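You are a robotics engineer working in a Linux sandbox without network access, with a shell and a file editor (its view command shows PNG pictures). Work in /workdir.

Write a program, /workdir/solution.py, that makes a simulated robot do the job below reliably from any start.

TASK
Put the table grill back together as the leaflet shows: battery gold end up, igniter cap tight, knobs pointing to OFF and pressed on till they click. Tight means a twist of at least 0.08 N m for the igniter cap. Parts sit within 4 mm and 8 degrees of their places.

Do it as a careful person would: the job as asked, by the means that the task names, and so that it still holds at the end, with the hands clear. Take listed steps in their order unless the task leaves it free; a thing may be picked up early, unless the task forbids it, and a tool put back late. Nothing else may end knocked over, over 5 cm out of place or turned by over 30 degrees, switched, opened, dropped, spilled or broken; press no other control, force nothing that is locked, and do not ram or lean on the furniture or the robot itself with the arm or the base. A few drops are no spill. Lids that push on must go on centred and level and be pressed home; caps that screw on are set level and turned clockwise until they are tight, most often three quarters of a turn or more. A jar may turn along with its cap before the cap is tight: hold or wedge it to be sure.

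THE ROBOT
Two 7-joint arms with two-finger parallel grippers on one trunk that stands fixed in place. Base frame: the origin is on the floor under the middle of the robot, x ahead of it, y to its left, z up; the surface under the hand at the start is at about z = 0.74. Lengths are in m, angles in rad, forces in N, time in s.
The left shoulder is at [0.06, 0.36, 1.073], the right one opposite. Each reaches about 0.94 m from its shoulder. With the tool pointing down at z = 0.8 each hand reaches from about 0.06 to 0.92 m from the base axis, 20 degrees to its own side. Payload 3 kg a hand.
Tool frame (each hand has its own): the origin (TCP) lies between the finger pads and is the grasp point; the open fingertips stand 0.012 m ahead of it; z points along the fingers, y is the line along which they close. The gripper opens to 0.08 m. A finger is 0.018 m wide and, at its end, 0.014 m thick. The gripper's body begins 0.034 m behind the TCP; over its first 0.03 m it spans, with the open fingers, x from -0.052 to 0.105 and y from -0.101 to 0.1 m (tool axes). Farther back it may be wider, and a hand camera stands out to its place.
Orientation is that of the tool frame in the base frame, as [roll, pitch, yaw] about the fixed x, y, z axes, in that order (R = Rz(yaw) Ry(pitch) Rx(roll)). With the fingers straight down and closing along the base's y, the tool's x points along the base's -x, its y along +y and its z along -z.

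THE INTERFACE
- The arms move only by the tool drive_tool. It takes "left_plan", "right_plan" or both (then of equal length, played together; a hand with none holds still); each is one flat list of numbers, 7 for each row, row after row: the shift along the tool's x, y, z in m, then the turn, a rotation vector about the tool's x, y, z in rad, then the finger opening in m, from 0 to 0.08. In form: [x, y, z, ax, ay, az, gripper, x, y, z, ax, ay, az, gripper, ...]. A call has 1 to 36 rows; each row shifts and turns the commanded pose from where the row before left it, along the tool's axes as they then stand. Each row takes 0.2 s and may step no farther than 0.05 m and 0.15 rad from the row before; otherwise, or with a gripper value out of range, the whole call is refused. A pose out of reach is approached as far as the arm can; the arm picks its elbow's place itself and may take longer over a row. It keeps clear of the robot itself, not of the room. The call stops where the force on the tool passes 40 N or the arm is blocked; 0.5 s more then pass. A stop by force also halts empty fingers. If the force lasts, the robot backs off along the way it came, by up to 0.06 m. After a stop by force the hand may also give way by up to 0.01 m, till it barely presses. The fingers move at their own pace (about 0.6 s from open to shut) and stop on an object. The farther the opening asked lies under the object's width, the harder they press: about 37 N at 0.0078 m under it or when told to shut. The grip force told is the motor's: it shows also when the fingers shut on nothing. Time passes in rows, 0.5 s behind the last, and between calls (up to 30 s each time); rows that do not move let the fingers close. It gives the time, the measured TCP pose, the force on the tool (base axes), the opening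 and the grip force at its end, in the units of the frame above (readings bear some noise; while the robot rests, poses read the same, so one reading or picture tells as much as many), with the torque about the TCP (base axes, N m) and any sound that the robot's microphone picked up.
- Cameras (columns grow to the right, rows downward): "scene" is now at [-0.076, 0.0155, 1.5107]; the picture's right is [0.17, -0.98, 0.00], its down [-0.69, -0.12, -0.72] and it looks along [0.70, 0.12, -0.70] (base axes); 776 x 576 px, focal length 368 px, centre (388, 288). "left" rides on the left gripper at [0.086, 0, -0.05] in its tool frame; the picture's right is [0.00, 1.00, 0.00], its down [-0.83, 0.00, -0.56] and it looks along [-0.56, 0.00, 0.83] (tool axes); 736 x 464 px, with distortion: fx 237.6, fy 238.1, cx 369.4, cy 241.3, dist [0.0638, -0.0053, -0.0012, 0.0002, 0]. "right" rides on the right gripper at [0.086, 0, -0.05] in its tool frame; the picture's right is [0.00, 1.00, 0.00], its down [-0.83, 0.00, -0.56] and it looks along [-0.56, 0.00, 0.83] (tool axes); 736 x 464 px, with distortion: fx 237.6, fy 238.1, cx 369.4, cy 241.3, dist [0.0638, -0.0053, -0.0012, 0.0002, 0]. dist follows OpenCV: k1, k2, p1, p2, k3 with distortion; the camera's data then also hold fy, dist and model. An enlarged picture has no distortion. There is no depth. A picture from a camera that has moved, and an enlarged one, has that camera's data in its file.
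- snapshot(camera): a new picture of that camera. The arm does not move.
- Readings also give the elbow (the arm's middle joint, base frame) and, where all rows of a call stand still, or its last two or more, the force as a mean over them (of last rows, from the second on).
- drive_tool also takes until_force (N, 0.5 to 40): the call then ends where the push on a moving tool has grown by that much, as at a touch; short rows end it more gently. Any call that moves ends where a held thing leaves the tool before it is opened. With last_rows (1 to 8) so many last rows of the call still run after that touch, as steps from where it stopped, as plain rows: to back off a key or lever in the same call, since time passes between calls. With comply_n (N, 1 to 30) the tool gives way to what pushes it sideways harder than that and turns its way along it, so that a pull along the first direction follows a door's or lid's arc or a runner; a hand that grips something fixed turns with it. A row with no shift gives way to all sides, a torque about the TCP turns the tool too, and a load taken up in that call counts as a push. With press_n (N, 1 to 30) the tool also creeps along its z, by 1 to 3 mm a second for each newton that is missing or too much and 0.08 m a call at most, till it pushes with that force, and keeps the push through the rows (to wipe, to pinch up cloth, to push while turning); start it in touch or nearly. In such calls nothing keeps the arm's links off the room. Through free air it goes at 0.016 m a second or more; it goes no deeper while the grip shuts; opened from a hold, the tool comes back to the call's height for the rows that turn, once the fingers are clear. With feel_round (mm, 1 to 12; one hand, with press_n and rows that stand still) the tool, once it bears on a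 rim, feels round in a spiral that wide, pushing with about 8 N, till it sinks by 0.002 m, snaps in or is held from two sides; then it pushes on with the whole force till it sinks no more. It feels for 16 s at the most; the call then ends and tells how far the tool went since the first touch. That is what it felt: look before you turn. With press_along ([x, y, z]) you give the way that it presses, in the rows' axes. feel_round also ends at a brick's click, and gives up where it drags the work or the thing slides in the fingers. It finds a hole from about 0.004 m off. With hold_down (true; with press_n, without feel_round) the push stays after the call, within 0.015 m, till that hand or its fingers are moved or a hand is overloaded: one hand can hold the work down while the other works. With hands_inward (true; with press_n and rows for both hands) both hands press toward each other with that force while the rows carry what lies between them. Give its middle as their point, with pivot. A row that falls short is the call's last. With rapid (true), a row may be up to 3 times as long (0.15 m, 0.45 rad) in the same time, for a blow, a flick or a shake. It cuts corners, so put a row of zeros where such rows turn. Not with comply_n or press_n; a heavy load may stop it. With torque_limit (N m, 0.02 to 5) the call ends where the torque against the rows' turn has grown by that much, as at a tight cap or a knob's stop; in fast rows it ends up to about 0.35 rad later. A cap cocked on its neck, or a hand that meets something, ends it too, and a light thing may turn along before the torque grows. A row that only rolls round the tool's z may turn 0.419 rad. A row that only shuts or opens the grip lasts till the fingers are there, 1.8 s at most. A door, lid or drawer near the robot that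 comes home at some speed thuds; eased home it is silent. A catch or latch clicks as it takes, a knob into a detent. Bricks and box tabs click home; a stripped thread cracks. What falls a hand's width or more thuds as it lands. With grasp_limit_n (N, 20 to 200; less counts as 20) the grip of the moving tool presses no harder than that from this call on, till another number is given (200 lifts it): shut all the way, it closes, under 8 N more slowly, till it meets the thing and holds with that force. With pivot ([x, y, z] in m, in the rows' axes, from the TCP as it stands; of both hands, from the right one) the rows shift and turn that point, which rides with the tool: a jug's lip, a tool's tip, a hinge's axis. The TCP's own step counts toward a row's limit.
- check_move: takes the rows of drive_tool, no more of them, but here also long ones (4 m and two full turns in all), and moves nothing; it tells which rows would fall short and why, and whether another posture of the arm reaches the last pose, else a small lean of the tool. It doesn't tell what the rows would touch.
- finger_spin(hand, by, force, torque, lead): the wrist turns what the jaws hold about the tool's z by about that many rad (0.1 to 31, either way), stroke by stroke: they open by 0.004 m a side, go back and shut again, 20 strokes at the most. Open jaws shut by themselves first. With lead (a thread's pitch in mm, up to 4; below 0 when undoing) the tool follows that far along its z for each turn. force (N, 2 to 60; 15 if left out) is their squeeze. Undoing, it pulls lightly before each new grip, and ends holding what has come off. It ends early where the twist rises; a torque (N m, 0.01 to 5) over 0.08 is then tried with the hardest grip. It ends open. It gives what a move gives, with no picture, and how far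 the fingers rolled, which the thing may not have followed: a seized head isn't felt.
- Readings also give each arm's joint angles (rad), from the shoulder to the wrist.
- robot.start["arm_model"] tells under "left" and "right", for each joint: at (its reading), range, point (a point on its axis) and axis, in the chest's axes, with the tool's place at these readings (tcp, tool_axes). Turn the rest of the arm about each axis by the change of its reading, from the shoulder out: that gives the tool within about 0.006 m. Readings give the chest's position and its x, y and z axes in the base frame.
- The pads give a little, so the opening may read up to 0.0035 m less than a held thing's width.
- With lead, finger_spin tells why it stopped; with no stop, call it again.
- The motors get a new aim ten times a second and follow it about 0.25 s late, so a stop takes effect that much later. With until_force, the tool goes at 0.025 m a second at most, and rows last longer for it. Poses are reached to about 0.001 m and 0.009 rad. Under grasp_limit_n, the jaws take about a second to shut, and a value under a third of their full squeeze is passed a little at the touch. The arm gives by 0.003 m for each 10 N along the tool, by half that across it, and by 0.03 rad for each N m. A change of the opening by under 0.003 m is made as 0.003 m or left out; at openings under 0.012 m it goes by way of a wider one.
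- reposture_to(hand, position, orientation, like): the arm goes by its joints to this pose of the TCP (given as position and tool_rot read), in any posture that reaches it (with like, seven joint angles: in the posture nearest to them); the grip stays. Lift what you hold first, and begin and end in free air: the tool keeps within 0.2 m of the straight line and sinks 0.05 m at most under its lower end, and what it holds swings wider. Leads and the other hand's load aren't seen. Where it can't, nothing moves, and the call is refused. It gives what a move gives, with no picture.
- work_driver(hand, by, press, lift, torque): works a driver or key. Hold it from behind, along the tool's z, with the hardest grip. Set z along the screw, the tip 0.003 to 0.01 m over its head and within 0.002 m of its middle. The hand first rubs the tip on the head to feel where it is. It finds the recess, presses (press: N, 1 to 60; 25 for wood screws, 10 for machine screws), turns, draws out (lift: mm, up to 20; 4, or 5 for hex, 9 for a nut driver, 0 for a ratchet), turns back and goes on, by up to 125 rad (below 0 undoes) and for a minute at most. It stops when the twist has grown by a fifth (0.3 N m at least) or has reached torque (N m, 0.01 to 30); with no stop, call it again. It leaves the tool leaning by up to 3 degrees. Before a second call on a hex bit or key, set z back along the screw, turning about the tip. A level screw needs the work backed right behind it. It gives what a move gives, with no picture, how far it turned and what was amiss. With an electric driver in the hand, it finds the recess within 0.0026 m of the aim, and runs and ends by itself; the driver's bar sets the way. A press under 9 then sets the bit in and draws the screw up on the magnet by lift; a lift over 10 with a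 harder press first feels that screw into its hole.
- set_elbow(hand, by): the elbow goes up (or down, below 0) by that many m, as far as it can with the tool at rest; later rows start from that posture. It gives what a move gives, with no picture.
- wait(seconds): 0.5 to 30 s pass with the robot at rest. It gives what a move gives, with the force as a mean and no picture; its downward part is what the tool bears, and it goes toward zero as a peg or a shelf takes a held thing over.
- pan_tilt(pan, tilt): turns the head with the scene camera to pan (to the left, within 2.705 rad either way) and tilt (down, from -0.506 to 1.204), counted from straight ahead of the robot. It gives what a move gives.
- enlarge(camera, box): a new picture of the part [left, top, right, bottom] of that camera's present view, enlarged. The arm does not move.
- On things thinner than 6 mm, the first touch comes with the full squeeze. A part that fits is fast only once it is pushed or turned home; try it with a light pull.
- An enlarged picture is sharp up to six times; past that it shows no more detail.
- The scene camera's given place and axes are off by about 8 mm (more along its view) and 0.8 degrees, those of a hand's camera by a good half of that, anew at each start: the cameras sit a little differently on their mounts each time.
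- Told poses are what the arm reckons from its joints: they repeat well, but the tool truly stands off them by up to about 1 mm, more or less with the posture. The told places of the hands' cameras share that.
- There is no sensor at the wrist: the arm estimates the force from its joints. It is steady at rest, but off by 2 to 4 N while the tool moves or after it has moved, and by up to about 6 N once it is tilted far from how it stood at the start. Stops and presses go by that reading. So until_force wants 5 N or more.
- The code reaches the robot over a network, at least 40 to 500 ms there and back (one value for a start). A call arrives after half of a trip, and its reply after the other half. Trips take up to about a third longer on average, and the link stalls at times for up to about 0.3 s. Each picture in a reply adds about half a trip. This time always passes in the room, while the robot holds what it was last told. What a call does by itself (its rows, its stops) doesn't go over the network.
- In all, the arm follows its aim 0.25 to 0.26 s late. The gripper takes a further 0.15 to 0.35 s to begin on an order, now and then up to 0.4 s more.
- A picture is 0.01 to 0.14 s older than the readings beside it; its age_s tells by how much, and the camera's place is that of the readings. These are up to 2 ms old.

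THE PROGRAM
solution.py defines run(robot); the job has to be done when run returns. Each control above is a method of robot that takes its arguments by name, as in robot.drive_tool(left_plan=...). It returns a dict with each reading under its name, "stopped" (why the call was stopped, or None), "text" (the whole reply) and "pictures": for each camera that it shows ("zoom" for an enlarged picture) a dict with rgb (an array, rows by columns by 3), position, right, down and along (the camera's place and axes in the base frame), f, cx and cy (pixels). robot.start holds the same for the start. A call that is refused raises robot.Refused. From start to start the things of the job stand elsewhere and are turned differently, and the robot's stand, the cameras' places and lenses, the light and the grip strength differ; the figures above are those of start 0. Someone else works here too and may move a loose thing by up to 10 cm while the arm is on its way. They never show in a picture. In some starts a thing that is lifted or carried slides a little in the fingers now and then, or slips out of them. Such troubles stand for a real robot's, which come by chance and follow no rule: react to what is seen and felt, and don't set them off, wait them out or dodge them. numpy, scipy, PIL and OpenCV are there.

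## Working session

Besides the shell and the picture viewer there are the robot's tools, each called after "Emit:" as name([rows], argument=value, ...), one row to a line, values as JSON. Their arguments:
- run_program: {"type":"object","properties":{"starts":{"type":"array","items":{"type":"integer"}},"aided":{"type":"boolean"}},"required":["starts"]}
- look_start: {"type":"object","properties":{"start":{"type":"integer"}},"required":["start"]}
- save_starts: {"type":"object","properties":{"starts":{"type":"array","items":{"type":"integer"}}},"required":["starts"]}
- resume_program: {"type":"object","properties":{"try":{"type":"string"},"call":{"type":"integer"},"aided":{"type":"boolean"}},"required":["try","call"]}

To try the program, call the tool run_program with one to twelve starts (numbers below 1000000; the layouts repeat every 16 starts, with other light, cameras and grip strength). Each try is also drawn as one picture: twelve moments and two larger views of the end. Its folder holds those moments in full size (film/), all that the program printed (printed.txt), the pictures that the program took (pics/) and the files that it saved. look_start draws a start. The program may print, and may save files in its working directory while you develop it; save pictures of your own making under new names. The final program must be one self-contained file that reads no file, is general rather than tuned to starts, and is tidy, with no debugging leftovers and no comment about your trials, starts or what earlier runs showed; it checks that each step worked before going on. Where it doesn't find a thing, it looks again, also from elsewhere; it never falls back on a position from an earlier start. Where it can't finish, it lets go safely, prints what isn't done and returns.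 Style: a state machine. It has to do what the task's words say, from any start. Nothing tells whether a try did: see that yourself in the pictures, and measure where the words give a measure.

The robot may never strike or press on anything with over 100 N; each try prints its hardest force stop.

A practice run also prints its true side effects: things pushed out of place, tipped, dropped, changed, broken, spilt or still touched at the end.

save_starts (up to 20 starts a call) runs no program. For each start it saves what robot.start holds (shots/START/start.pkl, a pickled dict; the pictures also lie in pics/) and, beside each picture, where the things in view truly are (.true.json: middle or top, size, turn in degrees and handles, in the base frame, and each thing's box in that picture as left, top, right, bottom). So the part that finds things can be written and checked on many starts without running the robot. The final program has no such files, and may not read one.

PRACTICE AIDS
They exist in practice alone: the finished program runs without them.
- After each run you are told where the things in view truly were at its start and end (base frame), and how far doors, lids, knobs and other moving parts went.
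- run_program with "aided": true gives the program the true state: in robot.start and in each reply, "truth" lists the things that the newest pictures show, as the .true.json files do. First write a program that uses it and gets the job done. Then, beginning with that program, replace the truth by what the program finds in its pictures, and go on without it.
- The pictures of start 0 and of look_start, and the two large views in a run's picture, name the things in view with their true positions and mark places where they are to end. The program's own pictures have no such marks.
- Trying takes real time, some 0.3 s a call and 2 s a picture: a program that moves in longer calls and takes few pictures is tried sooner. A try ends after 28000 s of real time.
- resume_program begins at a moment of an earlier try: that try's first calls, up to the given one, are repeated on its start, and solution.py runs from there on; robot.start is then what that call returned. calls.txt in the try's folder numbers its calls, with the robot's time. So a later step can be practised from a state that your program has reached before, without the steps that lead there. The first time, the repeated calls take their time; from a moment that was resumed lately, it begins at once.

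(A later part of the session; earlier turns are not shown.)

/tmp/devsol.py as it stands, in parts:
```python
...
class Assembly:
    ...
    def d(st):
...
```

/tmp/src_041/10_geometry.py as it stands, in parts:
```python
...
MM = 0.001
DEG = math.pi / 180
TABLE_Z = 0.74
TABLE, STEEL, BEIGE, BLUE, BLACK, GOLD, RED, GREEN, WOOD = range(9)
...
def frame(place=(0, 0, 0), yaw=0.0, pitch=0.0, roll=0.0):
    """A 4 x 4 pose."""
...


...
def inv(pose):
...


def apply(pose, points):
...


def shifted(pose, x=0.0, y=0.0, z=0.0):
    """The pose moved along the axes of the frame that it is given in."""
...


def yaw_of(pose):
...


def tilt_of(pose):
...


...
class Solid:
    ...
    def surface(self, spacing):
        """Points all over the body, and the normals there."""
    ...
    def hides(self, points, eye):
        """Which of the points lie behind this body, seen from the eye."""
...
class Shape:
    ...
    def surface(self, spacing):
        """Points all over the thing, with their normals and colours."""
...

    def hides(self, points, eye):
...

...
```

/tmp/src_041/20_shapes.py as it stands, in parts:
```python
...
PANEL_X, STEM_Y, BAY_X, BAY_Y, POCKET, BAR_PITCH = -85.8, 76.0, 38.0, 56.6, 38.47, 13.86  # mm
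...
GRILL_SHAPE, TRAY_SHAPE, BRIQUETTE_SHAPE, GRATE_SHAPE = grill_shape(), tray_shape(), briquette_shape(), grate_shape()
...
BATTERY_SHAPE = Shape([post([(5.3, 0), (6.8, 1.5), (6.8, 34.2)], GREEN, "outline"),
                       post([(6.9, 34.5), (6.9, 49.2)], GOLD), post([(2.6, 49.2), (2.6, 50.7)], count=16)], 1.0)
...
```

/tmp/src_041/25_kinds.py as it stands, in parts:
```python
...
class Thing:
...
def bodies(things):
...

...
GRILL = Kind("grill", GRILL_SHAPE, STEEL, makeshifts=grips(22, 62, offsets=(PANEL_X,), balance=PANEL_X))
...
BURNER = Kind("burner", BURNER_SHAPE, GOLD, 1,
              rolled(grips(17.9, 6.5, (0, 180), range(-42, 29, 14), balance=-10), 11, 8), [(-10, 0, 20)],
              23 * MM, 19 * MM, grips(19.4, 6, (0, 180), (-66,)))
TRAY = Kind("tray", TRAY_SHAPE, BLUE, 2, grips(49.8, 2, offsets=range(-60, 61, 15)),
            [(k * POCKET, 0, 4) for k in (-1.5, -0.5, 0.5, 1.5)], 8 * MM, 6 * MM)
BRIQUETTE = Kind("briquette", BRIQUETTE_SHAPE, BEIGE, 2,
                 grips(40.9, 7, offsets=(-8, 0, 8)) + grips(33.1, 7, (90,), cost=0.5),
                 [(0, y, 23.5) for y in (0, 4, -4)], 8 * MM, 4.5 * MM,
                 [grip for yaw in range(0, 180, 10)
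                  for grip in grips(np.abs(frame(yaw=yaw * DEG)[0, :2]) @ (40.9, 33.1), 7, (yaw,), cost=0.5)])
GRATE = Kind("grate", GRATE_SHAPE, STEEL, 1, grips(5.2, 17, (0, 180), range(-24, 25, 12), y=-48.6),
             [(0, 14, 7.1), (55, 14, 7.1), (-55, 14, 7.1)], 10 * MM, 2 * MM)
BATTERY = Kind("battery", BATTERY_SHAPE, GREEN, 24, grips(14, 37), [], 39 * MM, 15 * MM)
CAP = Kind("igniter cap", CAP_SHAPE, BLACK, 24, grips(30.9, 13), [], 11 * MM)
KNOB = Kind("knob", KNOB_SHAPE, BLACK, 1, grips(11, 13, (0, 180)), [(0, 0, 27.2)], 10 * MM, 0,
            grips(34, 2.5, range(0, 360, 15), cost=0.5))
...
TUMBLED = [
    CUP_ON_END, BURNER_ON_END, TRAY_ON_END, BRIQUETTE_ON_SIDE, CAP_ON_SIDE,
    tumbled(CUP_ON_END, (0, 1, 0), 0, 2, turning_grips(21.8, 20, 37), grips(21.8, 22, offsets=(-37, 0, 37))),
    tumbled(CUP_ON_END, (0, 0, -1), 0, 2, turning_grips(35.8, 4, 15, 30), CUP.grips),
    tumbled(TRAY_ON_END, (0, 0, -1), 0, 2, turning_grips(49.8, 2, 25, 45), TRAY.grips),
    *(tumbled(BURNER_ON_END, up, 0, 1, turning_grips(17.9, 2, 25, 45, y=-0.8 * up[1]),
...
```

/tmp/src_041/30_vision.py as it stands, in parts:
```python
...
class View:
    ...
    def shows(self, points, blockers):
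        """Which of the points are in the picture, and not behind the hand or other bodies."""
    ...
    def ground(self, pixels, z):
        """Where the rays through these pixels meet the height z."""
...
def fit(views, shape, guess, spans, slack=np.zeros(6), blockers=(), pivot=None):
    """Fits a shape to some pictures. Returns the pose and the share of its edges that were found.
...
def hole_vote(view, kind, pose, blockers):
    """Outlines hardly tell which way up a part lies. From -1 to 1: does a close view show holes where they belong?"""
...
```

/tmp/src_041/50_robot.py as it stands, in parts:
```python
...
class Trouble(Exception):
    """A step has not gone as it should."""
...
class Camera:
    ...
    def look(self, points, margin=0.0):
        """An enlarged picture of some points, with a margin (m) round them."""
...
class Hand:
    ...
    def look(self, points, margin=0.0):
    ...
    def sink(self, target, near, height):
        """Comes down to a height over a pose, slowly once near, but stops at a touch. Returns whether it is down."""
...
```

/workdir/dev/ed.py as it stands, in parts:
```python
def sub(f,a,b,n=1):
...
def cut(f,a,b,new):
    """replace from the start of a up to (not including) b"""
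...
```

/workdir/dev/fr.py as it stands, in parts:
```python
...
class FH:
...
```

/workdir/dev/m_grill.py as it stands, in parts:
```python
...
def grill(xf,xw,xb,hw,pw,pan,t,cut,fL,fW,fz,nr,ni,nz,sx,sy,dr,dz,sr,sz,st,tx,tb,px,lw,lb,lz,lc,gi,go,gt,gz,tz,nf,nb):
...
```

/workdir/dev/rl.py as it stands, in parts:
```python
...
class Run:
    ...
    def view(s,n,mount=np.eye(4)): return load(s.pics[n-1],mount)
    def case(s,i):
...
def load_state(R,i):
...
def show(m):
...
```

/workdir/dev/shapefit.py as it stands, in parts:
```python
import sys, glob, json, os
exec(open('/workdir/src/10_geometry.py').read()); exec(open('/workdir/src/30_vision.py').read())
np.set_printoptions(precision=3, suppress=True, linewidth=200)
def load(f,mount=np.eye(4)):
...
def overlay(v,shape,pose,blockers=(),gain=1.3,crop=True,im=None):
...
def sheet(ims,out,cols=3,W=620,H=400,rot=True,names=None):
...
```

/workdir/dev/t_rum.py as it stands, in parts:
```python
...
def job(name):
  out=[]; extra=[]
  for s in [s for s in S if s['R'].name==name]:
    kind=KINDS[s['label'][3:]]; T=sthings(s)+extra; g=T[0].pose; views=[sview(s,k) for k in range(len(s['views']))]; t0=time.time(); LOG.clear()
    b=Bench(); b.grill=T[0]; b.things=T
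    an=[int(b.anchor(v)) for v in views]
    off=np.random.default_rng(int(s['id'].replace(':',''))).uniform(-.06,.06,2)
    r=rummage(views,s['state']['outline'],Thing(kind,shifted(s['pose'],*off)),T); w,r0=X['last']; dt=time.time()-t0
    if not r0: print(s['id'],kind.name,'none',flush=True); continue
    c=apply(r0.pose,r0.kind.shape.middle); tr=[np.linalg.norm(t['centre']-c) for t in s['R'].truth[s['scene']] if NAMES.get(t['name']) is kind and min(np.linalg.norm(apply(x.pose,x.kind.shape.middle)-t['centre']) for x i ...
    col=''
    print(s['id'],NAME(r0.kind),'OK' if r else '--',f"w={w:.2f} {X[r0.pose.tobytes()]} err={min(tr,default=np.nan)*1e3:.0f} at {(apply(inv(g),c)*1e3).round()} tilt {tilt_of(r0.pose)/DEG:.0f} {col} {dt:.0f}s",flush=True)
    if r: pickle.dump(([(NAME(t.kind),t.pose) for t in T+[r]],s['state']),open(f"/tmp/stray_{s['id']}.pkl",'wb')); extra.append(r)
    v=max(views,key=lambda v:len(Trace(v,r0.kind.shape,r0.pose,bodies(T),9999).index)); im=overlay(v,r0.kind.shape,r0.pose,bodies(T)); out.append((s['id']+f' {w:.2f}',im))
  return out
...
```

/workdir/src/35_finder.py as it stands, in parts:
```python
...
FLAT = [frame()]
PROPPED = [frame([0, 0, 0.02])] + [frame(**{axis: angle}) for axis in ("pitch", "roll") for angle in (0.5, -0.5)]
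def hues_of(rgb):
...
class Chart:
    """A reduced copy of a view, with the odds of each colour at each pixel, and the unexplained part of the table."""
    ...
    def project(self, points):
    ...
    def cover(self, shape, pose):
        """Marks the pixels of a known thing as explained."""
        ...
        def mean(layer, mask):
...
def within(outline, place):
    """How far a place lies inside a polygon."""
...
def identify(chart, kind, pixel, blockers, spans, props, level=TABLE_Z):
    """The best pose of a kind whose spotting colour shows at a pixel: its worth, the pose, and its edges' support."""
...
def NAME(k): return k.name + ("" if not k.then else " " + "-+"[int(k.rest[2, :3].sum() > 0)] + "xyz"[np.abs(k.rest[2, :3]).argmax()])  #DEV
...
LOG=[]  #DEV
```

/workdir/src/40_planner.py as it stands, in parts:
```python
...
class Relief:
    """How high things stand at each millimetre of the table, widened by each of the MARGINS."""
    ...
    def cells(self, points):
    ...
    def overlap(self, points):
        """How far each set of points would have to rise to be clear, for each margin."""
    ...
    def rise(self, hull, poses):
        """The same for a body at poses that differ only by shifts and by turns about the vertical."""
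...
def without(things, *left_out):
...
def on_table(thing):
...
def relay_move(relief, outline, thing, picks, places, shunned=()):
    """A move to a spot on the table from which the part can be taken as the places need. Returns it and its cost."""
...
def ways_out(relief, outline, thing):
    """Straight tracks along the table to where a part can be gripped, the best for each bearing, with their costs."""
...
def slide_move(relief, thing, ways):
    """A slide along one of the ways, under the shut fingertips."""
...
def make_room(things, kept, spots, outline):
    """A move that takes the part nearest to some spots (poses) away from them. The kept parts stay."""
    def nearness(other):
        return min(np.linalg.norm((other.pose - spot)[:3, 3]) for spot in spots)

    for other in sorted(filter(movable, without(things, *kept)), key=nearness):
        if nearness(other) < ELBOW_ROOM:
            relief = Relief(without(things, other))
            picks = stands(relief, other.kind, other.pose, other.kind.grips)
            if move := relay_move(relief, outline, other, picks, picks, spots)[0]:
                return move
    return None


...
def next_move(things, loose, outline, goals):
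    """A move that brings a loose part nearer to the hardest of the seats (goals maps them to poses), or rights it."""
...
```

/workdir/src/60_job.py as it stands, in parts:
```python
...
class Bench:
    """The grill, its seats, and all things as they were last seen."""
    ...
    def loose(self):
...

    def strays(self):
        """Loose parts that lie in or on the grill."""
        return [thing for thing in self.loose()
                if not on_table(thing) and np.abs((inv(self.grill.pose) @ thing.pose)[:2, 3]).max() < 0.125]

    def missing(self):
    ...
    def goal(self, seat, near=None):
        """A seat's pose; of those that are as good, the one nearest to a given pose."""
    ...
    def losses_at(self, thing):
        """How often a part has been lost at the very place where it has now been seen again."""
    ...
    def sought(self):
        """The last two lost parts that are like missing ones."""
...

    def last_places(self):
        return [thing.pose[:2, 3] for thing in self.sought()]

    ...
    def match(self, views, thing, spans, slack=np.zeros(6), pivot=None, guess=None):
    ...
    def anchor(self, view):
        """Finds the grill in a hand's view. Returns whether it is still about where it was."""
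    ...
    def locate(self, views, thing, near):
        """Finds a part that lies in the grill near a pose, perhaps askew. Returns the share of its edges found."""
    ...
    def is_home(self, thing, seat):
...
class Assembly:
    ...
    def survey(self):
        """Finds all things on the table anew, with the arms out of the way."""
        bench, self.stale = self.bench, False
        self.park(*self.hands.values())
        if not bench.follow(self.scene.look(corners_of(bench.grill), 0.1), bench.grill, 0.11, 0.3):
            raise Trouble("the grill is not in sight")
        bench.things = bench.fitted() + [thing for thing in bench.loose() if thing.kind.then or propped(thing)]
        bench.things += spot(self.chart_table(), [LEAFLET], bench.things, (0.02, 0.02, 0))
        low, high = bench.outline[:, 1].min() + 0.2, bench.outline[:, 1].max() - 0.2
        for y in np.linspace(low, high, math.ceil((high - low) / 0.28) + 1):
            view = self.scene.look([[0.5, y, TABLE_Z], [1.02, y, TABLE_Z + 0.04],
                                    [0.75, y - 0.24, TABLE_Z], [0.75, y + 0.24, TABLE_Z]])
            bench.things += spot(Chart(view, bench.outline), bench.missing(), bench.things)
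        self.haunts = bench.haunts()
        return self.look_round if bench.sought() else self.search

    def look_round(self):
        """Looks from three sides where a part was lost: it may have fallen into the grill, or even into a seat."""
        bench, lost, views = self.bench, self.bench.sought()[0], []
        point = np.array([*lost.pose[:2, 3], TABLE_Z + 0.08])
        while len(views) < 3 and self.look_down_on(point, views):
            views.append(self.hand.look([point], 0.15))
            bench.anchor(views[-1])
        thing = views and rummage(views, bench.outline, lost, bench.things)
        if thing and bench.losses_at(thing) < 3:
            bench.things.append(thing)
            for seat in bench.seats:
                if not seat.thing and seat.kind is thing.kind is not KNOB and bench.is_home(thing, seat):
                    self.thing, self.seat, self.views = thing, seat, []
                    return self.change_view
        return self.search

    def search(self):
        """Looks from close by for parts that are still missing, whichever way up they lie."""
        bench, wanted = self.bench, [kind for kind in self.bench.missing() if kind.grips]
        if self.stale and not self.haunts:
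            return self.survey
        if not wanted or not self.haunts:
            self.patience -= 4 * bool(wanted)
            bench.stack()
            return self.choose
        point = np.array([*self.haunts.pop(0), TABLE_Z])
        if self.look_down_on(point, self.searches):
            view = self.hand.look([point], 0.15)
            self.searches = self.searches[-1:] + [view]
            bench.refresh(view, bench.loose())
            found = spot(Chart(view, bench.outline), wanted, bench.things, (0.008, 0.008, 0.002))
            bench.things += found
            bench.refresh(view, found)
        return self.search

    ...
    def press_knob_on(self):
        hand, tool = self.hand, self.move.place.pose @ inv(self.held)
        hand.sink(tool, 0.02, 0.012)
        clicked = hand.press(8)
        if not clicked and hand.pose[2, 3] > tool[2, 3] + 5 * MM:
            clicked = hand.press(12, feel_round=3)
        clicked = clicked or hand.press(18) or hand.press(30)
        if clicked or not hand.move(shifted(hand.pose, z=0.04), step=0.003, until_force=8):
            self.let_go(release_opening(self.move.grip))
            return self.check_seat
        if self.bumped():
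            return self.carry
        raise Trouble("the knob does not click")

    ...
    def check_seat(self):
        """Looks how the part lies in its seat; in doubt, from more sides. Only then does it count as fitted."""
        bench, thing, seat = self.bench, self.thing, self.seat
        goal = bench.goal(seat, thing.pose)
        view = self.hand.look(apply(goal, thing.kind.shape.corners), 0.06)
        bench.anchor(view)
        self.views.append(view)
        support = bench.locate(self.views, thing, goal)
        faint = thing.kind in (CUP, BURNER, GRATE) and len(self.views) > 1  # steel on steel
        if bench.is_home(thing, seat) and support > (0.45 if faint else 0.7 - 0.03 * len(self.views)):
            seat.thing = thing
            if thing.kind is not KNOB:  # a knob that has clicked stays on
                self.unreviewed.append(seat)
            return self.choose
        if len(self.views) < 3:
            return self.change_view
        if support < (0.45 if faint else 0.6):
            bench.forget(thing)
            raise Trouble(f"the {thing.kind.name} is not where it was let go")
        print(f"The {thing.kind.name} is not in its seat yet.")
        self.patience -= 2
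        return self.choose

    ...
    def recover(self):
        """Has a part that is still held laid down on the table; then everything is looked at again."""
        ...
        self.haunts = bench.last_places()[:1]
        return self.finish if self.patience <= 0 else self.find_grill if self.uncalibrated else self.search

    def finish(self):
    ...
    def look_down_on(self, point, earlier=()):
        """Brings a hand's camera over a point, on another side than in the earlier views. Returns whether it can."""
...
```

View /workdir/pics/t.png

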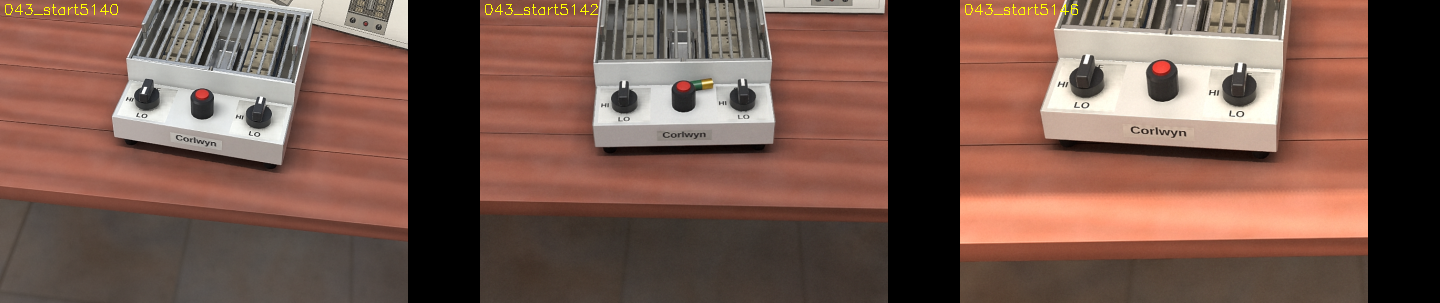

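```bash
cd /workdir && ls -d runs/*/dev.pkl | sed 's/_start.*//' | sort | uniq -c; cat > dev/t_empty.py <<'EOF'
exec(open('/workdir/dev/sm.py').read())
import sys,re
from multiprocessing import Pool
cv2.setNumThreads(1)
def gold(v,t,bl):
    p,n,c=t.kind.shape.surface(2*MM); p=apply(t.pose,p[c==GOLD]+0.3*MM*n[c==GOLD]); p=p[v.shows(p,bl+bodies([t]))]
    if not len(p): return np.nan
    u,w=np.int32(v.project(p)).T; h=hues_of(v.rgb)[...,1]; return np.mean(h[w,u]-np.median(h)>0.35)
def job(d):
    R=Run(d); out=[]; st=-1; state=''; seen=set()
    for l in open(R.d+'/log.txt'):
        m=re.match(r'([A-Z_]+) after call',l)
        if m: state=m[1]; st+=state=='CHOOSE'
        m=re.match(r'   fit(\d+) pic(\S+) (.*?) s=',l)
        if m and state=='CHECK_SEAT' and m[3]!='grill' and m[2] not in seen:
            seen.add(m[2]); vs,sh,f,bl=R.case(int(m[1])); T,o=load_state(R,st+1); b=Bench(); b.grill=T[0]; b.things=T; b.grill.pose=bl[0][1]
            for s,i in zip(b.seats,R.states[st+1]['seats']): s.thing=None if i is None else T[i]
            for v in vs: v.hand=FH()
            k=KINDS[m[3]]; out.append((k.name,'full',len(vs),f['support'],gold(vs[-1],Thing(k,f['pose']),bl) if k in(BATTERY,BURNER) else np.nan,d,m[2]))
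            for s in b.seats:
                if s.thing or s.within and not s.within.thing: continue
                t=Thing(s.kind,b.goal(s)); P=apply(t.pose,t.kind.shape.points)
                if np.mean([v.shows(P,[]).mean() for v in vs])<.8: continue
                sup=b.locate(vs,t,b.goal(s))
                out.append((s.kind.name,'empty',len(vs),sup*b.is_home(t,s),gold(vs[-1],t,bl) if s.kind in(BATTERY,BURNER) else np.nan,d,m[2]))
    return out
D=[d.split('/')[-2] for p in sys.argv[1:] for d in sorted(glob.glob(f'/workdir/runs/{p}/dev.pkl'))]
with Pool(2) as p: O=sum(p.map(job,D,1),[])
pickle.dump(O,open('/tmp/empty.pkl','wb'))
for key in sorted({(o[0],o[1],min(o[2],2)) for o in O}):
    L=sorted([o for o in O if (o[0],o[1],min(o[2],2))==key],key=lambda o:o[3]*(1 if key[1]=='full' else -1))
    print(key,len(L),' '.join(f'{o[3]:.2f}' for o in L[:6]),L[0][5:],'gold',np.nanpercentile([o[4] for o in L],[0,10,50,90,100]).round(2) if key[0] in('battery','burner') else '')
EOF
time timeout 570 python3 dev/t_empty.py '043_start514[0236]' 2>&1 | grep -v Warn
```

```text
      3 runs/009
      1 runs/011
      1 runs/012
     12 runs/013
     12 runs/014
      4 runs/015
      1 runs/016
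      8 runs/017
     11 runs/018
      5 runs/019
      5 runs/020
      7 runs/024
      8 runs/025
      1 runs/026
     12 runs/027
      1 runs/028
      7 runs/029
     12 runs/031
     12 runs/032
      3 runs/035
     12 runs/040
      4 runs/042
      8 runs/043
('battery', 'empty', 1) 3 0.13 0.00 0.00 ('043_start5146', '67') gold [0. 0. 0. 0. 0.]
('battery', 'empty', 2) 1 0.00 ('043_start5142', '30+31') gold [0. 0. 0. 0. 0.]
('battery', 'full', 1) 4 0.71 0.97 0.97 1.00 ('043_start5142', '138') gold [0.   0.21 0.7  0.71 0.71]
('briquette', 'empty', 1) 87 0.60 0.60 0.56 0.56 0.54 0.52 ('043_start5146', '54') gold 
('briquette', 'empty', 2) 4 0.54 0.49 0.48 0.46 ('043_start5146', '68+69') gold 
('briquette', 'full', 1) 32 0.77 0.82 0.82 0.83 0.84 0.85 ('043_start5142', '75') gold 
('briquette', 'full', 2) 2 0.80 0.89 ('043_start5143', '163+164') gold 
('burner', 'empty', 1) 10 0.00 0.00 0.00 0.00 0.00 0.00 ('043_start5140', '21') gold [0. 0. 0. 0. 0.]
('burner', 'empty', 2) 1 0.00 ('043_start5142', '24+25') gold [0. 0. 0. 0. 0.]
('burner', 'full', 1) 8 0.64 0.65 0.76 0.79 0.81 0.81 ('043_start5140', '25') gold [0.   0.21 0.77 0.87 0.87]
('burner', 'full', 2) 5 0.72 0.77 0.77 0.77 0.79 ('043_start5143', '65+66') gold [0.49 0.53 0.6  0.77 0.77]
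('grate', 'empty', 1) 28 0.40 0.37 0.37 0.37 0.36 0.36 ('043_start5146', '67') gold 
('grate', 'empty', 2) 6 0.33 0.30 0.28 0.00 0.00 0.00 ('043_start5146', '36+37') gold 
('grate', 'full', 1) 8 0.69 0.73 0.74 0.75 0.81 0.86 ('043_start5143', '171') gold 
('grate', 'full', 2) 1 0.66 ('043_start5142', '134+135') gold 
('grease cup', 'full', 1) 4 0.85 0.90 0.92 0.96 ('043_start5143', '61') gold 
('igniter cap', 'empty', 1) 7 0.00 0.00 0.00 0.00 0.00 0.00 ('043_start5140', '148') gold 
('igniter cap', 'empty', 2) 1 0.00 ('043_start5142', '30+31') gold 
('igniter cap', 'full', 1) 4 0.88 0.89 0.90 0.90 ('043_start5140', '154') gold 
('knob', 'empty', 1) 24 0.89 0.89 0.89 0.89 0.88 0.34 ('043_start5143', '273') gold 
('knob', 'empty', 2) 11 0.89 0.89 0.89 0.89 0.87 0.85 ('043_start5143', '273+274') gold 
('knob', 'full', 1) 11 0.51 0.51 0.55 0.59 0.59 0.65 ('043_start5143', '234') gold 
('knob', 'full', 2) 10 0.37 0.39 0.41 0.45 0.46 0.47 ('043_start5143', '318+319+320') gold 
('tray', 'empty', 1) 25 0.25 0.00 0.00 0.00 0.00 0.00 ('043_start5140', '21') gold 
('tray', 'empty', 2) 6 0.00 0.00 0.00 0.00 0.00 0.00 ('043_start5140', '29+30') gold 
('tray', 'full', 1) 8 0.78 0.81 0.83 0.87 0.89 0.90 ('043_start5143', '86') gold 
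('tray', 'full', 2) 1 0.90 ('043_start5146', '68+69') gold 
real	1m20.261s
user	2m29.689s
sys	0m0.469s
```

```bash
cd /workdir && python3 - <<'EOF'
s=open('dev/t_empty.py').read()
s=s.replace("def gold(v,t,bl):\n","def gold(v,t,bl):\n    if t.kind is not BATTERY: return hole_vote(v,t.kind,t.pose,bl)\n").replace("(BATTERY,BURNER)","(BATTERY,BURNER,BRIQUETTE)").replace("('battery','burner')","('battery','burner','briquette')")
open('dev/t_empty.py','w').write(s)
EOF
time timeout 575 python3 dev/t_empty.py '031_*' '032_*' 2>&1 | grep -v Warn
```

```text
('battery', 'empty', 1) 45 0.44 0.42 0.40 0.35 0.29 0.29 ('032_start93', '40') gold [0. 0. 0. 0. 0.]
('battery', 'empty', 2) 10 0.33 0.00 0.00 0.00 0.00 0.00 ('032_start85', '99+100') gold [0. 0. 0. 0. 0.]
('battery', 'full', 1) 24 0.90 0.93 0.96 0.96 0.96 0.96 ('031_start65', '134') gold [0.63 0.65 0.72 0.76 0.79]
('briquette', 'empty', 1) 537 0.68 0.67 0.64 0.63 0.62 0.62 ('031_start77', '41') gold [-0.8 -0.8 -0.8  0.   0.8]
('briquette', 'empty', 2) 2 0.43 0.00 ('031_start70', '55+56') gold [-0.8  -0.72 -0.4  -0.08  0.  ]
('briquette', 'full', 1) 192 0.67 0.68 0.72 0.73 0.76 0.77 ('031_start82', '49') gold [0.67 0.8  0.8  0.8  0.8 ]
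('briquette', 'full', 2) 29 0.71 0.74 0.75 0.76 0.77 0.77 ('032_start88', '89+90') gold [0.8 0.8 0.8 0.8 0.8]
('burner', 'empty', 1) 70 0.29 0.25 0.24 0.21 0.21 0.21 ('032_start93', '27') gold [-0.8  -0.73 -0.67 -0.58  0.  ]
('burner', 'empty', 2) 9 0.14 0.00 0.00 0.00 0.00 0.00 ('032_start91', '33+34+35') gold [-0.8  -0.8  -0.67 -0.42 -0.11]
('burner', 'full', 1) 48 0.58 0.63 0.65 0.66 0.67 0.68 ('032_start85', '28') gold [-0.8   0.68  0.8   0.8   0.8 ]
('burner', 'full', 2) 16 0.64 0.69 0.69 0.70 0.73 0.75 ('031_start70', '41+42') gold [0.67 0.73 0.8  0.8  0.8 ]
('grate', 'empty', 1) 167 0.43 0.43 0.43 0.41 0.40 0.40 ('031_start83', '79') gold 
('grate', 'empty', 2) 27 0.33 0.31 0.31 0.30 0.29 0.29 ('031_start74', '128+129') gold 
('grate', 'full', 1) 50 0.43 0.45 0.72 0.72 0.73 0.73 ('031_start70', '108') gold 
('grate', 'full', 2) 5 0.38 0.39 0.40 0.42 0.71 ('032_start85', '99+100+101') gold 
('grease cup', 'empty', 1) 1 0.86 ('032_start91', '33') gold 
('grease cup', 'empty', 2) 2 0.00 0.00 ('032_start91', '33+34') gold 
('grease cup', 'full', 1) 25 0.69 0.73 0.80 0.81 0.84 0.85 ('032_start91', '33') gold 
('grease cup', 'full', 2) 2 0.69 0.82 ('032_start91', '33+34+35') gold 
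('igniter cap', 'empty', 1) 53 0.41 0.00 0.00 0.00 0.00 0.00 ('031_start83', '66') gold 
('igniter cap', 'empty', 2) 6 0.00 0.00 0.00 0.00 0.00 0.00 ('031_start70', '24+25+26') gold 
('igniter cap', 'full', 1) 24 0.85 0.85 0.87 0.89 0.89 0.90 ('031_start74', '152') gold 
('knob', 'empty', 1) 144 0.60 0.55 0.00 0.00 0.00 0.00 ('031_start77', '116') gold 
('knob', 'empty', 2) 11 1.00 0.75 0.00 0.00 0.00 0.00 ('032_start87', '114+115') gold 
('knob', 'full', 1) 49 0.77 0.79 0.82 0.82 0.82 0.83 ('032_start88', '120') gold 
('knob', 'full', 2) 8 0.53 0.54 0.60 0.61 0.67 0.70 ('032_start95', '114+115') gold 
('tray', 'empty', 1) 157 0.49 0.27 0.24 0.00 0.00 0.00 ('031_start82', '36') gold 
('tray', 'empty', 2) 25 0.00 0.00 0.00 0.00 0.00 0.00 ('031_start65', '31+32') gold 
('tray', 'full', 1) 48 0.76 0.81 0.82 0.82 0.82 0.82 ('032_start85', '37') gold 
real	7m9.151s
user	13m35.335s
sys	0m1.039s
```

```bash
cd /workdir && python3 -c "
import pickle
O=pickle.load(open('/tmp/empty.pkl','rb'))
for o in O:
    if o[0]=='knob' and (o[1]=='empty' and o[3]>.5 or o[1]=='full' and o[3]<.72) or o[0]=='burner' and o[1]=='full' and o[4]<.6 or o[0]=='briquette' and o[1]=='empty' and o[4]>.3 or o[0]=='grate' and o[1]=='full' and o[3]<.6: print(o)
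"; python3 dev/seq.py 032_start87 114,115 0 2 480; cp pics/t.png /tmp/a.png; python3 dev/seq.py 032_start95 114,115 0 2 480;  python3 -c "
import cv2,numpy as np
cv2.imwrite('pics/t.png',np.hstack([cv2.imread(f) for f in ('/tmp/a.png','pics/t.png')]))"
```

```text
('burner', 'full', 1, 0.6936936936936937, np.float32(0.45), '031_start70', '24')
('burner', 'full', 1, 0.7264150943396226, np.float32(0.55), '031_start70', '38')
('grate', 'full', 1, 0.43194600674915634, nan, '031_start70', '108')
('grate', 'full', 2, 0.38666666666666666, nan, '031_start70', '108+109')
('grate', 'full', 3, 0.4, nan, '031_start70', '108+109+110')
('knob', 'empty', 1, np.float64(0.5958904109589042), nan, '031_start77', '116')
('knob', 'empty', 1, np.float64(0.5544554455445545), nan, '031_start78', '37')
('knob', 'full', 2, 0.6967930029154519, nan, '031_start82', '123+124')
('briquette', 'empty', 1, np.float64(0.0), np.float32(0.8), '031_start83', '38')
('briquette', 'empty', 1, np.float64(0.0), np.float32(0.5), '031_start84', '39')
('grate', 'full', 1, 0.45, nan, '032_start85', '99')
('grate', 'full', 2, 0.4222222222222222, nan, '032_start85', '99+100')
('grate', 'full', 3, 0.3844444444444444, nan, '032_start85', '99+100+101')
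('knob', 'full', 2, 0.5359281437125748, nan, '032_start87', '114+115')
('knob', 'empty', 2, np.float64(1.0), nan, '032_start87', '114+115')
('knob', 'full', 3, 0.6003787878787878, nan, '032_start87', '114+115+116')
('knob', 'empty', 3, np.float64(0.75), nan, '032_start87', '114+115+116')
('knob', 'full', 2, 0.6656716417910448, nan, '032_start88', '121+122')
('briquette', 'empty', 1, np.float64(0.0), np.float32(0.4), '032_start89', '51')
('briquette', 'empty', 1, np.float64(0.4717741935483871), np.float32(0.6666667), '032_start89', '55')
('briquette', 'empty', 1, np.float64(0.0), np.float32(0.4), '032_start92', '53')
('burner', 'full', 1, 0.7272727272727273, np.float32(-0.8), '032_start93', '31')
('knob', 'full', 2, 0.5339233038348082, nan, '032_start95', '114+115')
('knob', 'full', 3, 0.6145251396648045, nan, '032_start95', '114+115+116')
122 122
118 118
```

View /workdir/pics/t.png

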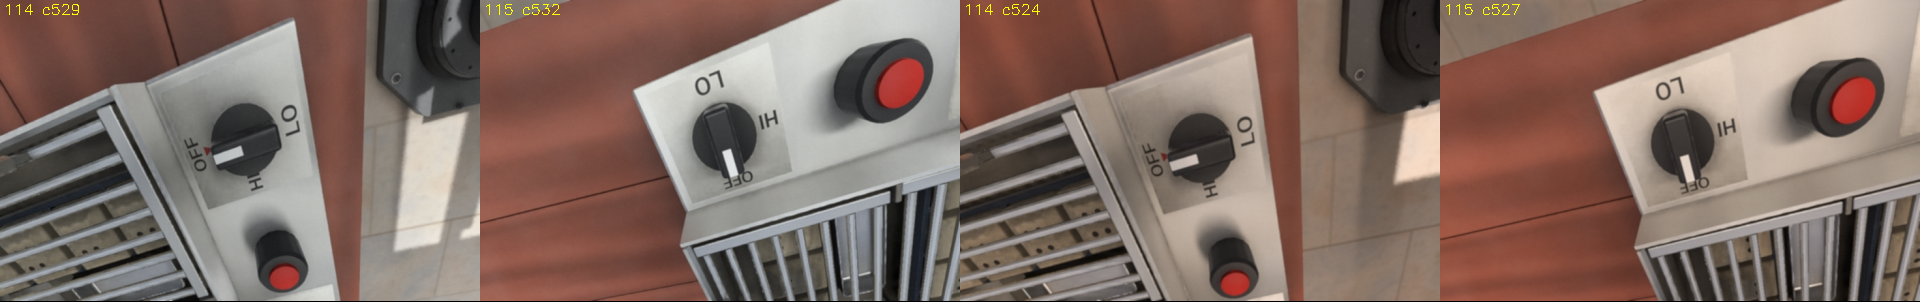

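```bash
cd /workdir && cat > src/45_rummage.py <<'EOF'


# ---------------------------------------------------------------- finding a part that has fallen on other things

WALLS = [solid for solid in GRILL_SHAPE.solids if solid.corners[:, 2].max() == GRILL_SHAPE.high[2]]
# Steps that leave a part looking much the same: by a pocket, by a bar, or round its tube
MIX_UPS = {TRAY: [frame([k * POCKET * MM, 0, 0]) for k in (1, -1)],
           GRATE: [frame([0, k * BAR_PITCH * MM, 0]) for k in (1, -1)],
           BURNER: [frame([0, 0, 0.011], roll=k * 30 * DEG) @ frame([0, 0, -0.011]) for k in range(1, 12)]}


def ways_up(part):
    return [kind for kind in [part] + TUMBLED if kind.part is part]


def lookalikes(thing):
    for step in MIX_UPS.get(thing.kind.part, []):
        pose = thing.pose @ thing.kind.rest @ step
        yield min((Thing(kind, pose @ inv(kind.rest)) for kind in ways_up(thing.kind.part)),
                  key=lambda other: tilt_of(other.pose))


def guesses_by_rest(relief, lost):
    """Ways in which a part may have come down without tumbling: level, or tilted so that it lies lowest."""
    shape, tilts = lost.kind.shape, np.linspace(-1, 1, 11)
    shifts, rests = list(itertools.product(np.linspace(-0.096, 0.096, 9), repeat=2)), []
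    for pitch, roll in sorted(itertools.product(tilts, tilts), key=np.linalg.norm):
        tilted = frame(apply(lost.pose, shape.middle), yaw_of(lost.pose), pitch, roll) @ frame(-shape.middle)
        poses = np.array([shifted(tilted, *shift) for shift in shifts])
        poses[:, 2, 3] += relief.rise(shape.surface(6 * MM), poses)[:, 0]
        rests.append(poses)
    for poses in np.swapaxes(rests, 0, 1):
        for number in {0, (poses[:, 2] @ [*shape.middle, 1]).argmin()}:
            yield Thing(lost.kind, poses[number])


def guesses_by_colour(relief, outline, lost, charts, blockers):
    """For each of a few places where the charts agree that a part's colour shows, the ways in which it may lie."""
    places = lost.pose[:3, 3] + np.mgrid[-0.13:0.13:3 * MM, -0.13:0.13:3 * MM, :1].reshape(3, -1).T
    part, votes, floors = lost.kind.part, [], relief.heights[relief.cells(places), 1]
    places[:, 2] = floors + 0.012
    for chart in charts:
        density = cv2.GaussianBlur(chart.odds[part.colour] * chart.open, (0, 0), 6 * MM * chart.scale) ** 3
        votes.append(ndimage.map_coordinates(density, chart.project(places).T[::-1], order=1)
                     * chart.view.shows(places, blockers))
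    total = sum(votes) * [within(outline, place) > 0 for place in places]
    for _ in range(3):
        best = total.argmax()
        total[np.linalg.norm((places - places[best])[:, :2], axis=1) < 0.04] = 0
        LOG.append(f"colour {places[best].round(3).tolist()} {np.array(votes)[:, best].round(1)}")  #DEV
        poses = [(kind, identify(chart, kind, chart.project(places[best]), blockers, [0.008] * 3, props, floors[best]))
                 for chart, vote in zip(charts, votes) if vote[best] > 0.15
                 for kind, props in itertools.product(ways_up(part), (FLAT, PROPPED))]
        yield [Thing(kind, pose) for kind, (_, pose, _) in poses if pose is not None]


def rummage(views, outline, lost, known, goals):
    """Finds a lost part in several close views, at one of its goals or among the known things (the grill first)."""
    def refined(guess, shift, turn):
        kind, spans = guess.kind, [shift] * 3 + [turn, turn, 1.5 * turn]
        pose, support = fit(views, kind.shape, guess.pose, spans, blockers=blockers)
        points = apply(pose, kind.shape.surface(6 * MM)[0][::3])
        buried = (relief.overlap(points[:, None])[:, 0] > 3 * MM).mean()
        local = apply(inv(known[0].pose), points)
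        walled_off = sum(wall.hides(0.85 * local + 0.15 * local.mean(0), local.mean(0)).mean() for wall in WALLS)
        shown = sum(view.shows(points, blockers).mean() for view in views)
        looks = max((chart.match(kind.shape, pose, 0)[1] for chart in charts), default=0.5)
        looks += 0.4 * np.mean([hole_vote(view, kind, pose, blockers) for view in views])
        doubt = max(buried - 0.3, 0) + 2 * walled_off + 0.3 * max(1.3 - shown, 0) + 0.04 * tilt_of(pose)
        X[pose.tobytes()] = f"s{support:.2f} b{buried:.2f} p{walled_off:.2f} v{shown:.1f} l{looks:.2f}"  #DEV
        return support + 0.5 * looks - doubt, Thing(kind, pose)

    def ranked(guesses, shift, turn, rivals=()):
        return sorted([*rivals, *(refined(guess, shift, turn) for guess in guesses)], key=lambda result: -result[0])

    relief, blockers, colour, results = Relief(known), bodies(known), lost.kind.colour, [(0.9, None)]
    charts = [Chart(view, outline) for view in views if colour != STEEL]
    for chart in charts:
        chart.open[:] = 1
        for shape, pose in bodies(thing for thing in known if thing.kind.colour == colour) + chart.view.blockers:
            chart.cover(shape, pose)
    seated = [Thing(lost.kind.part, goal) for goal in goals if math.dist(goal[:2, 3], lost.pose[:2, 3]) < 0.05]
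    groups = guesses_by_colour(relief, outline, lost, charts, blockers) if charts else [guesses_by_rest(relief, lost)]
    for guesses in itertools.chain([seated], groups):
        if rough := ranked(guesses, 0.013, 0.2):
            rough = ranked(lookalikes(rough[0][1]), 0.013, 0.2, rough)
            results = ranked([guess for _, guess in rough[:5]], 0.005, 0.06, results)
        if results[0][0] > 1.1:
            break
    worth, thing = ([r for r in results if r[1]] + [(0, None)])[0]; LOG.append(f"rummage {thing and NAME(thing.kind)} w={worth:.2f} {thing and X[thing.pose.tobytes()]} {thing and apply(thing.pose, thing.kind.shape.middle).round(3).tolist()} tilt {thing and round(tilt_of(thing.pose) / DEG)}"); X["last"] = worth, thing  #DEV
    return results[0][1]
X = {}  #DEV
EOF
cat > /tmp/e.py <<'EOF'
exec(open('dev/ed.py').read())
J='src/60_job.py'
open('src/30_vision.py','a').write('''

def marks_show(view, thing, blockers):
    """Whether a view shows what tells a part from the edges of its empty seat: the holes, or the gold end."""
    if thing.kind is not BATTERY:
        return thing.kind is not BRIQUETTE or hole_vote(view, BRIQUETTE, thing.pose, blockers) > 0.3
    points, normals, colours = BATTERY_SHAPE.surface(2 * MM)
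    points = apply(thing.pose, (points + 0.3 * MM * normals)[colours == GOLD])
    u, v = np.int32(view.project(points[view.shows(points, blockers + bodies([thing]))])).T
    yellow = view.tone[..., 1] - view.tone[..., 2]
    return (yellow[v, u] > np.median(yellow) + 0.28).sum() > 0.3 * len(u)
''')
sub(J,'''        support = bench.locate(self.views, thing, goal)
        faint''','''        support = bench.locate(self.views, thing, goal)
        support *= any(marks_show(view, thing, bodies(without(bench.things, thing))) for view in self.views)
        faint''')
sub(J,'''    def strays(self):
        """Loose parts that lie in or on the grill."""
        return [thing for thing in self.loose()
                if not on_table(thing) and np.abs((inv(self.grill.pose) @ thing.pose)[:2, 3]).max() < 0.125]
''','''    def over_grill(self, things, margin=0.0):
        return [thing for thing in things
                if not on_table(thing) and np.abs((inv(self.grill.pose) @ thing.pose)[:2, 3]).max() < 0.125 + margin]

    def strays(self):
        """Loose parts that lie in or on the grill."""
        return self.over_grill(self.loose())
''')
sub(J,'''    def last_places(self):''','''    def fallen_in(self):
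        """Those of them that were lost over the grill."""
        return self.over_grill(self.sought(), 0.03)

    def last_places(self):''')
sub(J,'''        return self.look_round if bench.sought() else self.search
''','''        return self.look_round if bench.sought() and not bench.fallen_in() else self.search
''')
cut(J,'''    def look_round(self):''','''    def search(self):''','''    def look_round(self):
        """Looks from three sides where a part was lost: it may lie on other things, in the grill, or even in a seat."""
        bench, views = self.bench, []
        lost = (bench.fallen_in() or bench.sought())[0]
        point = np.array([*lost.pose[:2, 3], TABLE_Z + 0.08])
        while len(views) < 3 and self.look_down_on(point, views):
            views.append(self.hand.look([point], 0.15))
            bench.anchor(views[-1])
        seats = [seat for seat in bench.seats if not seat.thing and seat.kind is lost.kind.part]
        thing = views and rummage(views, bench.outline, lost, bench.things, map(bench.goal, seats))
        if thing and bench.losses_at(thing) < 3:
            bench.things.append(thing)
            for seat in seats:
                if seat.kind is thing.kind not in (CAP, KNOB) and bench.is_home(thing, seat):
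                    self.thing, self.seat, self.views = thing, seat, []
                    return self.change_view
        return self.search

''')
sub(J,'''        return self.finish if self.patience <= 0 else self.find_grill if self.uncalibrated else self.search
''','''        if self.patience <= 0:
            return self.finish
        return self.find_grill if self.uncalibrated else self.look_round if bench.fallen_in() else self.search
''')
sub(J,'''        hand.sink(tool, 0.02, 0.012)
        clicked''','''        hand.sink(tool, 0.02, 0.012)
        if hand.pose[2, 3] > tool[2, 3] + 0.02:
            raise Trouble("something is in the way over the stem")
        clicked''')
sub('src/40_planner.py','''            if move := relay_move(relief, outline, other, picks, picks, spots)[0]:
                return move
''','''            if move := (relay_move(relief, outline, other, picks, picks, spots)[0] if picks else
                        slide_move(relief, other, ways_out(relief, outline, other))):
                return move
''')
sub('dev/t_rum.py',"shifted(s['pose'],*off)),T)","shifted(s['pose'],*off)),T,[b.goal(x) for x in b.seats if x.kind is kind and not any(t.kind is kind and b.is_home(t,x) for t in T)])")
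EOF
python3 /tmp/e.py; cat dev/ed.py dev/lib.py; grep -n "def search" -B3 -A2 src/60_job.py
cat > dev/t_look.py <<'EOF'
"""t_look.py RUN [n]: replay the n-th look_round of dev runs"""
exec(open('/workdir/dev/sm.py').read())
import sys,re
from multiprocessing import Pool
cv2.setNumThreads(1)
def job(a):
    d,n,kn=a.split(':'); R=Run('*'+d); L=open(R.d+'/log.txt').read().split('LOOK_ROUND')[1+int(n)].split('RUMMAGE')[0]
    F={m[2]:int(m[1]) for m in re.finditer(r'fit(\d+) pic(\d+) grill',L)}; views=[]
    for i in F.values():
        v,sh,f,bl=R.case(i); v[0].hand=FH(); views+=v; T=[Thing(GRILL,f['guess'])]+[Thing(KINDS[k],p) for k,p in f['blockers']]
    b=Bench(); b.grill=T[0]; b.things=T; [b.anchor(v) for v in views]; kind=KINDS[kn]
    A=np.zeros((3,3)); B=np.zeros(3)
    c=np.mean([v.ground(v.size/2,TABLE_Z+.08)[0] for v in views],0)
    goals=[b.goal(x) for x in b.seats if x.kind is kind and not any(t.kind is kind and b.is_home(t,x) for t in T)]
    g=min(goals,key=lambda g:math.dist(g[:2,3],c[:2])); lost=g.copy(); lost[:3,3]=c; LOG.clear(); t0=time.time()
    r=rummage(views,R.states[-1]['outline'],Thing(kind,lost),T,goals); print(a,c.round(3),bool(r),LOG,f'{time.time()-t0:.0f}s')
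    if r:
        b.things.append(r); print('   ',show(next_move(T,[r],R.states[-1]['outline'],{s:b.goal(s) for s in b.seats if s.kind is r.kind and not any(t.kind is kind and b.is_home(t,s) for t in T[:-1])})))
    r0=X['last'][1]; return [(a,overlay(v,r0.kind.shape,r0.pose,bodies(without(T,r0)))) for v in views] if r0 else []
with Pool(2) as p: O=sum(p.map(job,sys.argv[1:],1),[])
sheet([o[1] for o in O],'/workdir/pics/t.png',cols=6,W=320,H=230,names=[o[0] for o in O])
EOF
time python3 dev/t_look.py 043_start5144:0:burner 043_start5143:0:knob
cat > /tmp/q.py <<'EOF'
exec(open('/workdir/dev/sm.py').read())
for r in ('043_start5141','043_start5147'):
    R=Run(r); T,o=load_state(R,-3); t=[x for x in T if x.kind.part is BURNER and on_table(x)][0]; b=Bench(); b.grill=T[0]
    for k in range(7):
        m=next_move(T,[t],o,{b.seats[1]:b.goal(b.seats[1])} if t.kind is BURNER else {}); print(r,show(m),flush=True)
        if not m or m.place.seat: break
        m.thing.pose=m.place.pose; m.thing.tries+=1
        if m.place.turned: t.kind,t.pose=m.place.turned.kind,m.place.turned.pose
EOF
time python3 /tmp/q.py
```

```text
def sub(f,a,b,n=1):
    s=open(f).read(); assert a in s,(f,a); open(f,'w').write(s.replace(a,b,n))
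def cut(f,a,b,new):
    """replace from the start of a up to (not including) b"""
    s=open(f).read(); i=s.index(a); j=s.index(b,i+1) if b else len(s); open(f,'w').write(s[:i]+new+s[j:])
import os; os.environ['OMP_NUM_THREADS']='1'
exec(open('/workdir/dev/shapefit.py').read())
for f in sorted(glob.glob('/workdir/src/*.py')): exec(compile(open(f).read(),f,'exec'))
import time
NAMES={'table grill':GRILL,'grease cup':CUP,'burner tube':BURNER,'briquette tray':TRAY,'cooking grate':GRATE,'ceramic briquette':BRIQUETTE}
def truths(T): return [Thing(NAMES[t['name']],frame(t['centre'][:2]+[.74],(t['yaw']+90)*DEG)) for t in T if t['name'] in NAMES]
273-                    return self.change_view
274-        return self.search
275-
276:    def search(self):
277-        """Looks from close by for parts that are still missing, whichever way up they lie."""
278-        bench, wanted = self.bench, [kind for kind in self.bench.missing() if kind.grips]
043_start5144:0:burner [0.764 0.029 0.82 ] True ['colour [0.7, 0.016, 0.803] [0.7 0.8 1. ]', 'colour [0.652, 0.001, 0.813] [0.  0.  0.2]', 'colour [0.646, 0.148, 0.813] [0. 0. 0.]', 'rummage burner w=1.03 s0.75 b0.03 p0.00 v2.9 l0.61 [0.768, 0.023, 0.796] tilt 44'] 178s
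    burner r h-2 l1 x-29 o26 c2.2 (0.738,0.022 h-0 c0.5)->(0.782,-0.231 h-16 c0.6) RELAY
043_start5143:0:knob [0.745 0.143 0.82 ] False ['colour [0.777, 0.193, 0.78] [0.8 0.6 0.6]', 'colour [0.678, 0.184, 0.78] [0.9 0.5 0.3]', 'colour [0.738, 0.181, 0.78] [0.  0.4 0.6]', 'rummage knob +x w=0.68 s0.52 b0.09 p0.00 v2.8 l0.35 [0.707, 0.174, 0.808] tilt 19'] 158s
043_start5141 grate l h-55 l4 x-2 o0 c0.7 (0.669,0.319 h-64 c0.0)->(0.652,0.414 h-64 c0.5) RELAY
043_start5141 grate l h-0 l-0 x0 o17 c0.0 (0.644,0.352 h-9 c0.0)->(0.715,0.436 h-15 c0.0) RELAY
043_start5141 burner -z l h88 l-24 x-1 o0 c2.5 (0.752,0.233 h82 c0.5)->(0.623,0.341 h82 c1.2) RELAY
043_start5141 burner -z l h-0 l-35 x28 o30 c1.4 (0.651,0.333 h-6 c1.0)->(0.760,0.330 h-105 c2.3) TURN
043_start5141 burner +x l h180 l-0 x5 o30 c0.0 (0.757,0.318 h75 c0.1)->(0.755,0.327 h-60 c0.0) RELAY
043_start5141 burner +x l h180 l45 x8 o30 c2.2 (0.754,0.330 h-60 c0.0)->(0.772,0.354 h75 c1.0) TURN
043_start5141 burner l h180 l-0 x-14 o30 c0.1 (0.755,0.289 h-105 c0.1)->(0.739,0.147 h178 c1.1) SEAT
043_start5147 grate l h-51 l5 x-2 o0 c0.7 (0.671,0.318 h-49 c0.0)->(0.654,0.412 h-49 c0.5) RELAY
043_start5147 grate l h-0 l-0 x0 o17 c0.0 (0.659,0.350 h3 c0.0)->(0.740,0.455 h-0 c0.0) RELAY
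043_start5147 burner l h98 l-13 x-11 o0 c1.4 (0.730,0.228 h95 c1.8)->(0.658,0.353 h95 c0.8) RELAY
043_start5147 burner l h-0 l-0 x-14 o30 c0.1 (0.655,0.349 h-3 c0.0)->(0.773,0.148 h0 c1.0) SEAT
real	3m2.477s
user	5m37.923s
sys	0m0.266s

real	0m31.423s
user	0m31.018s
sys	0m0.388s
```

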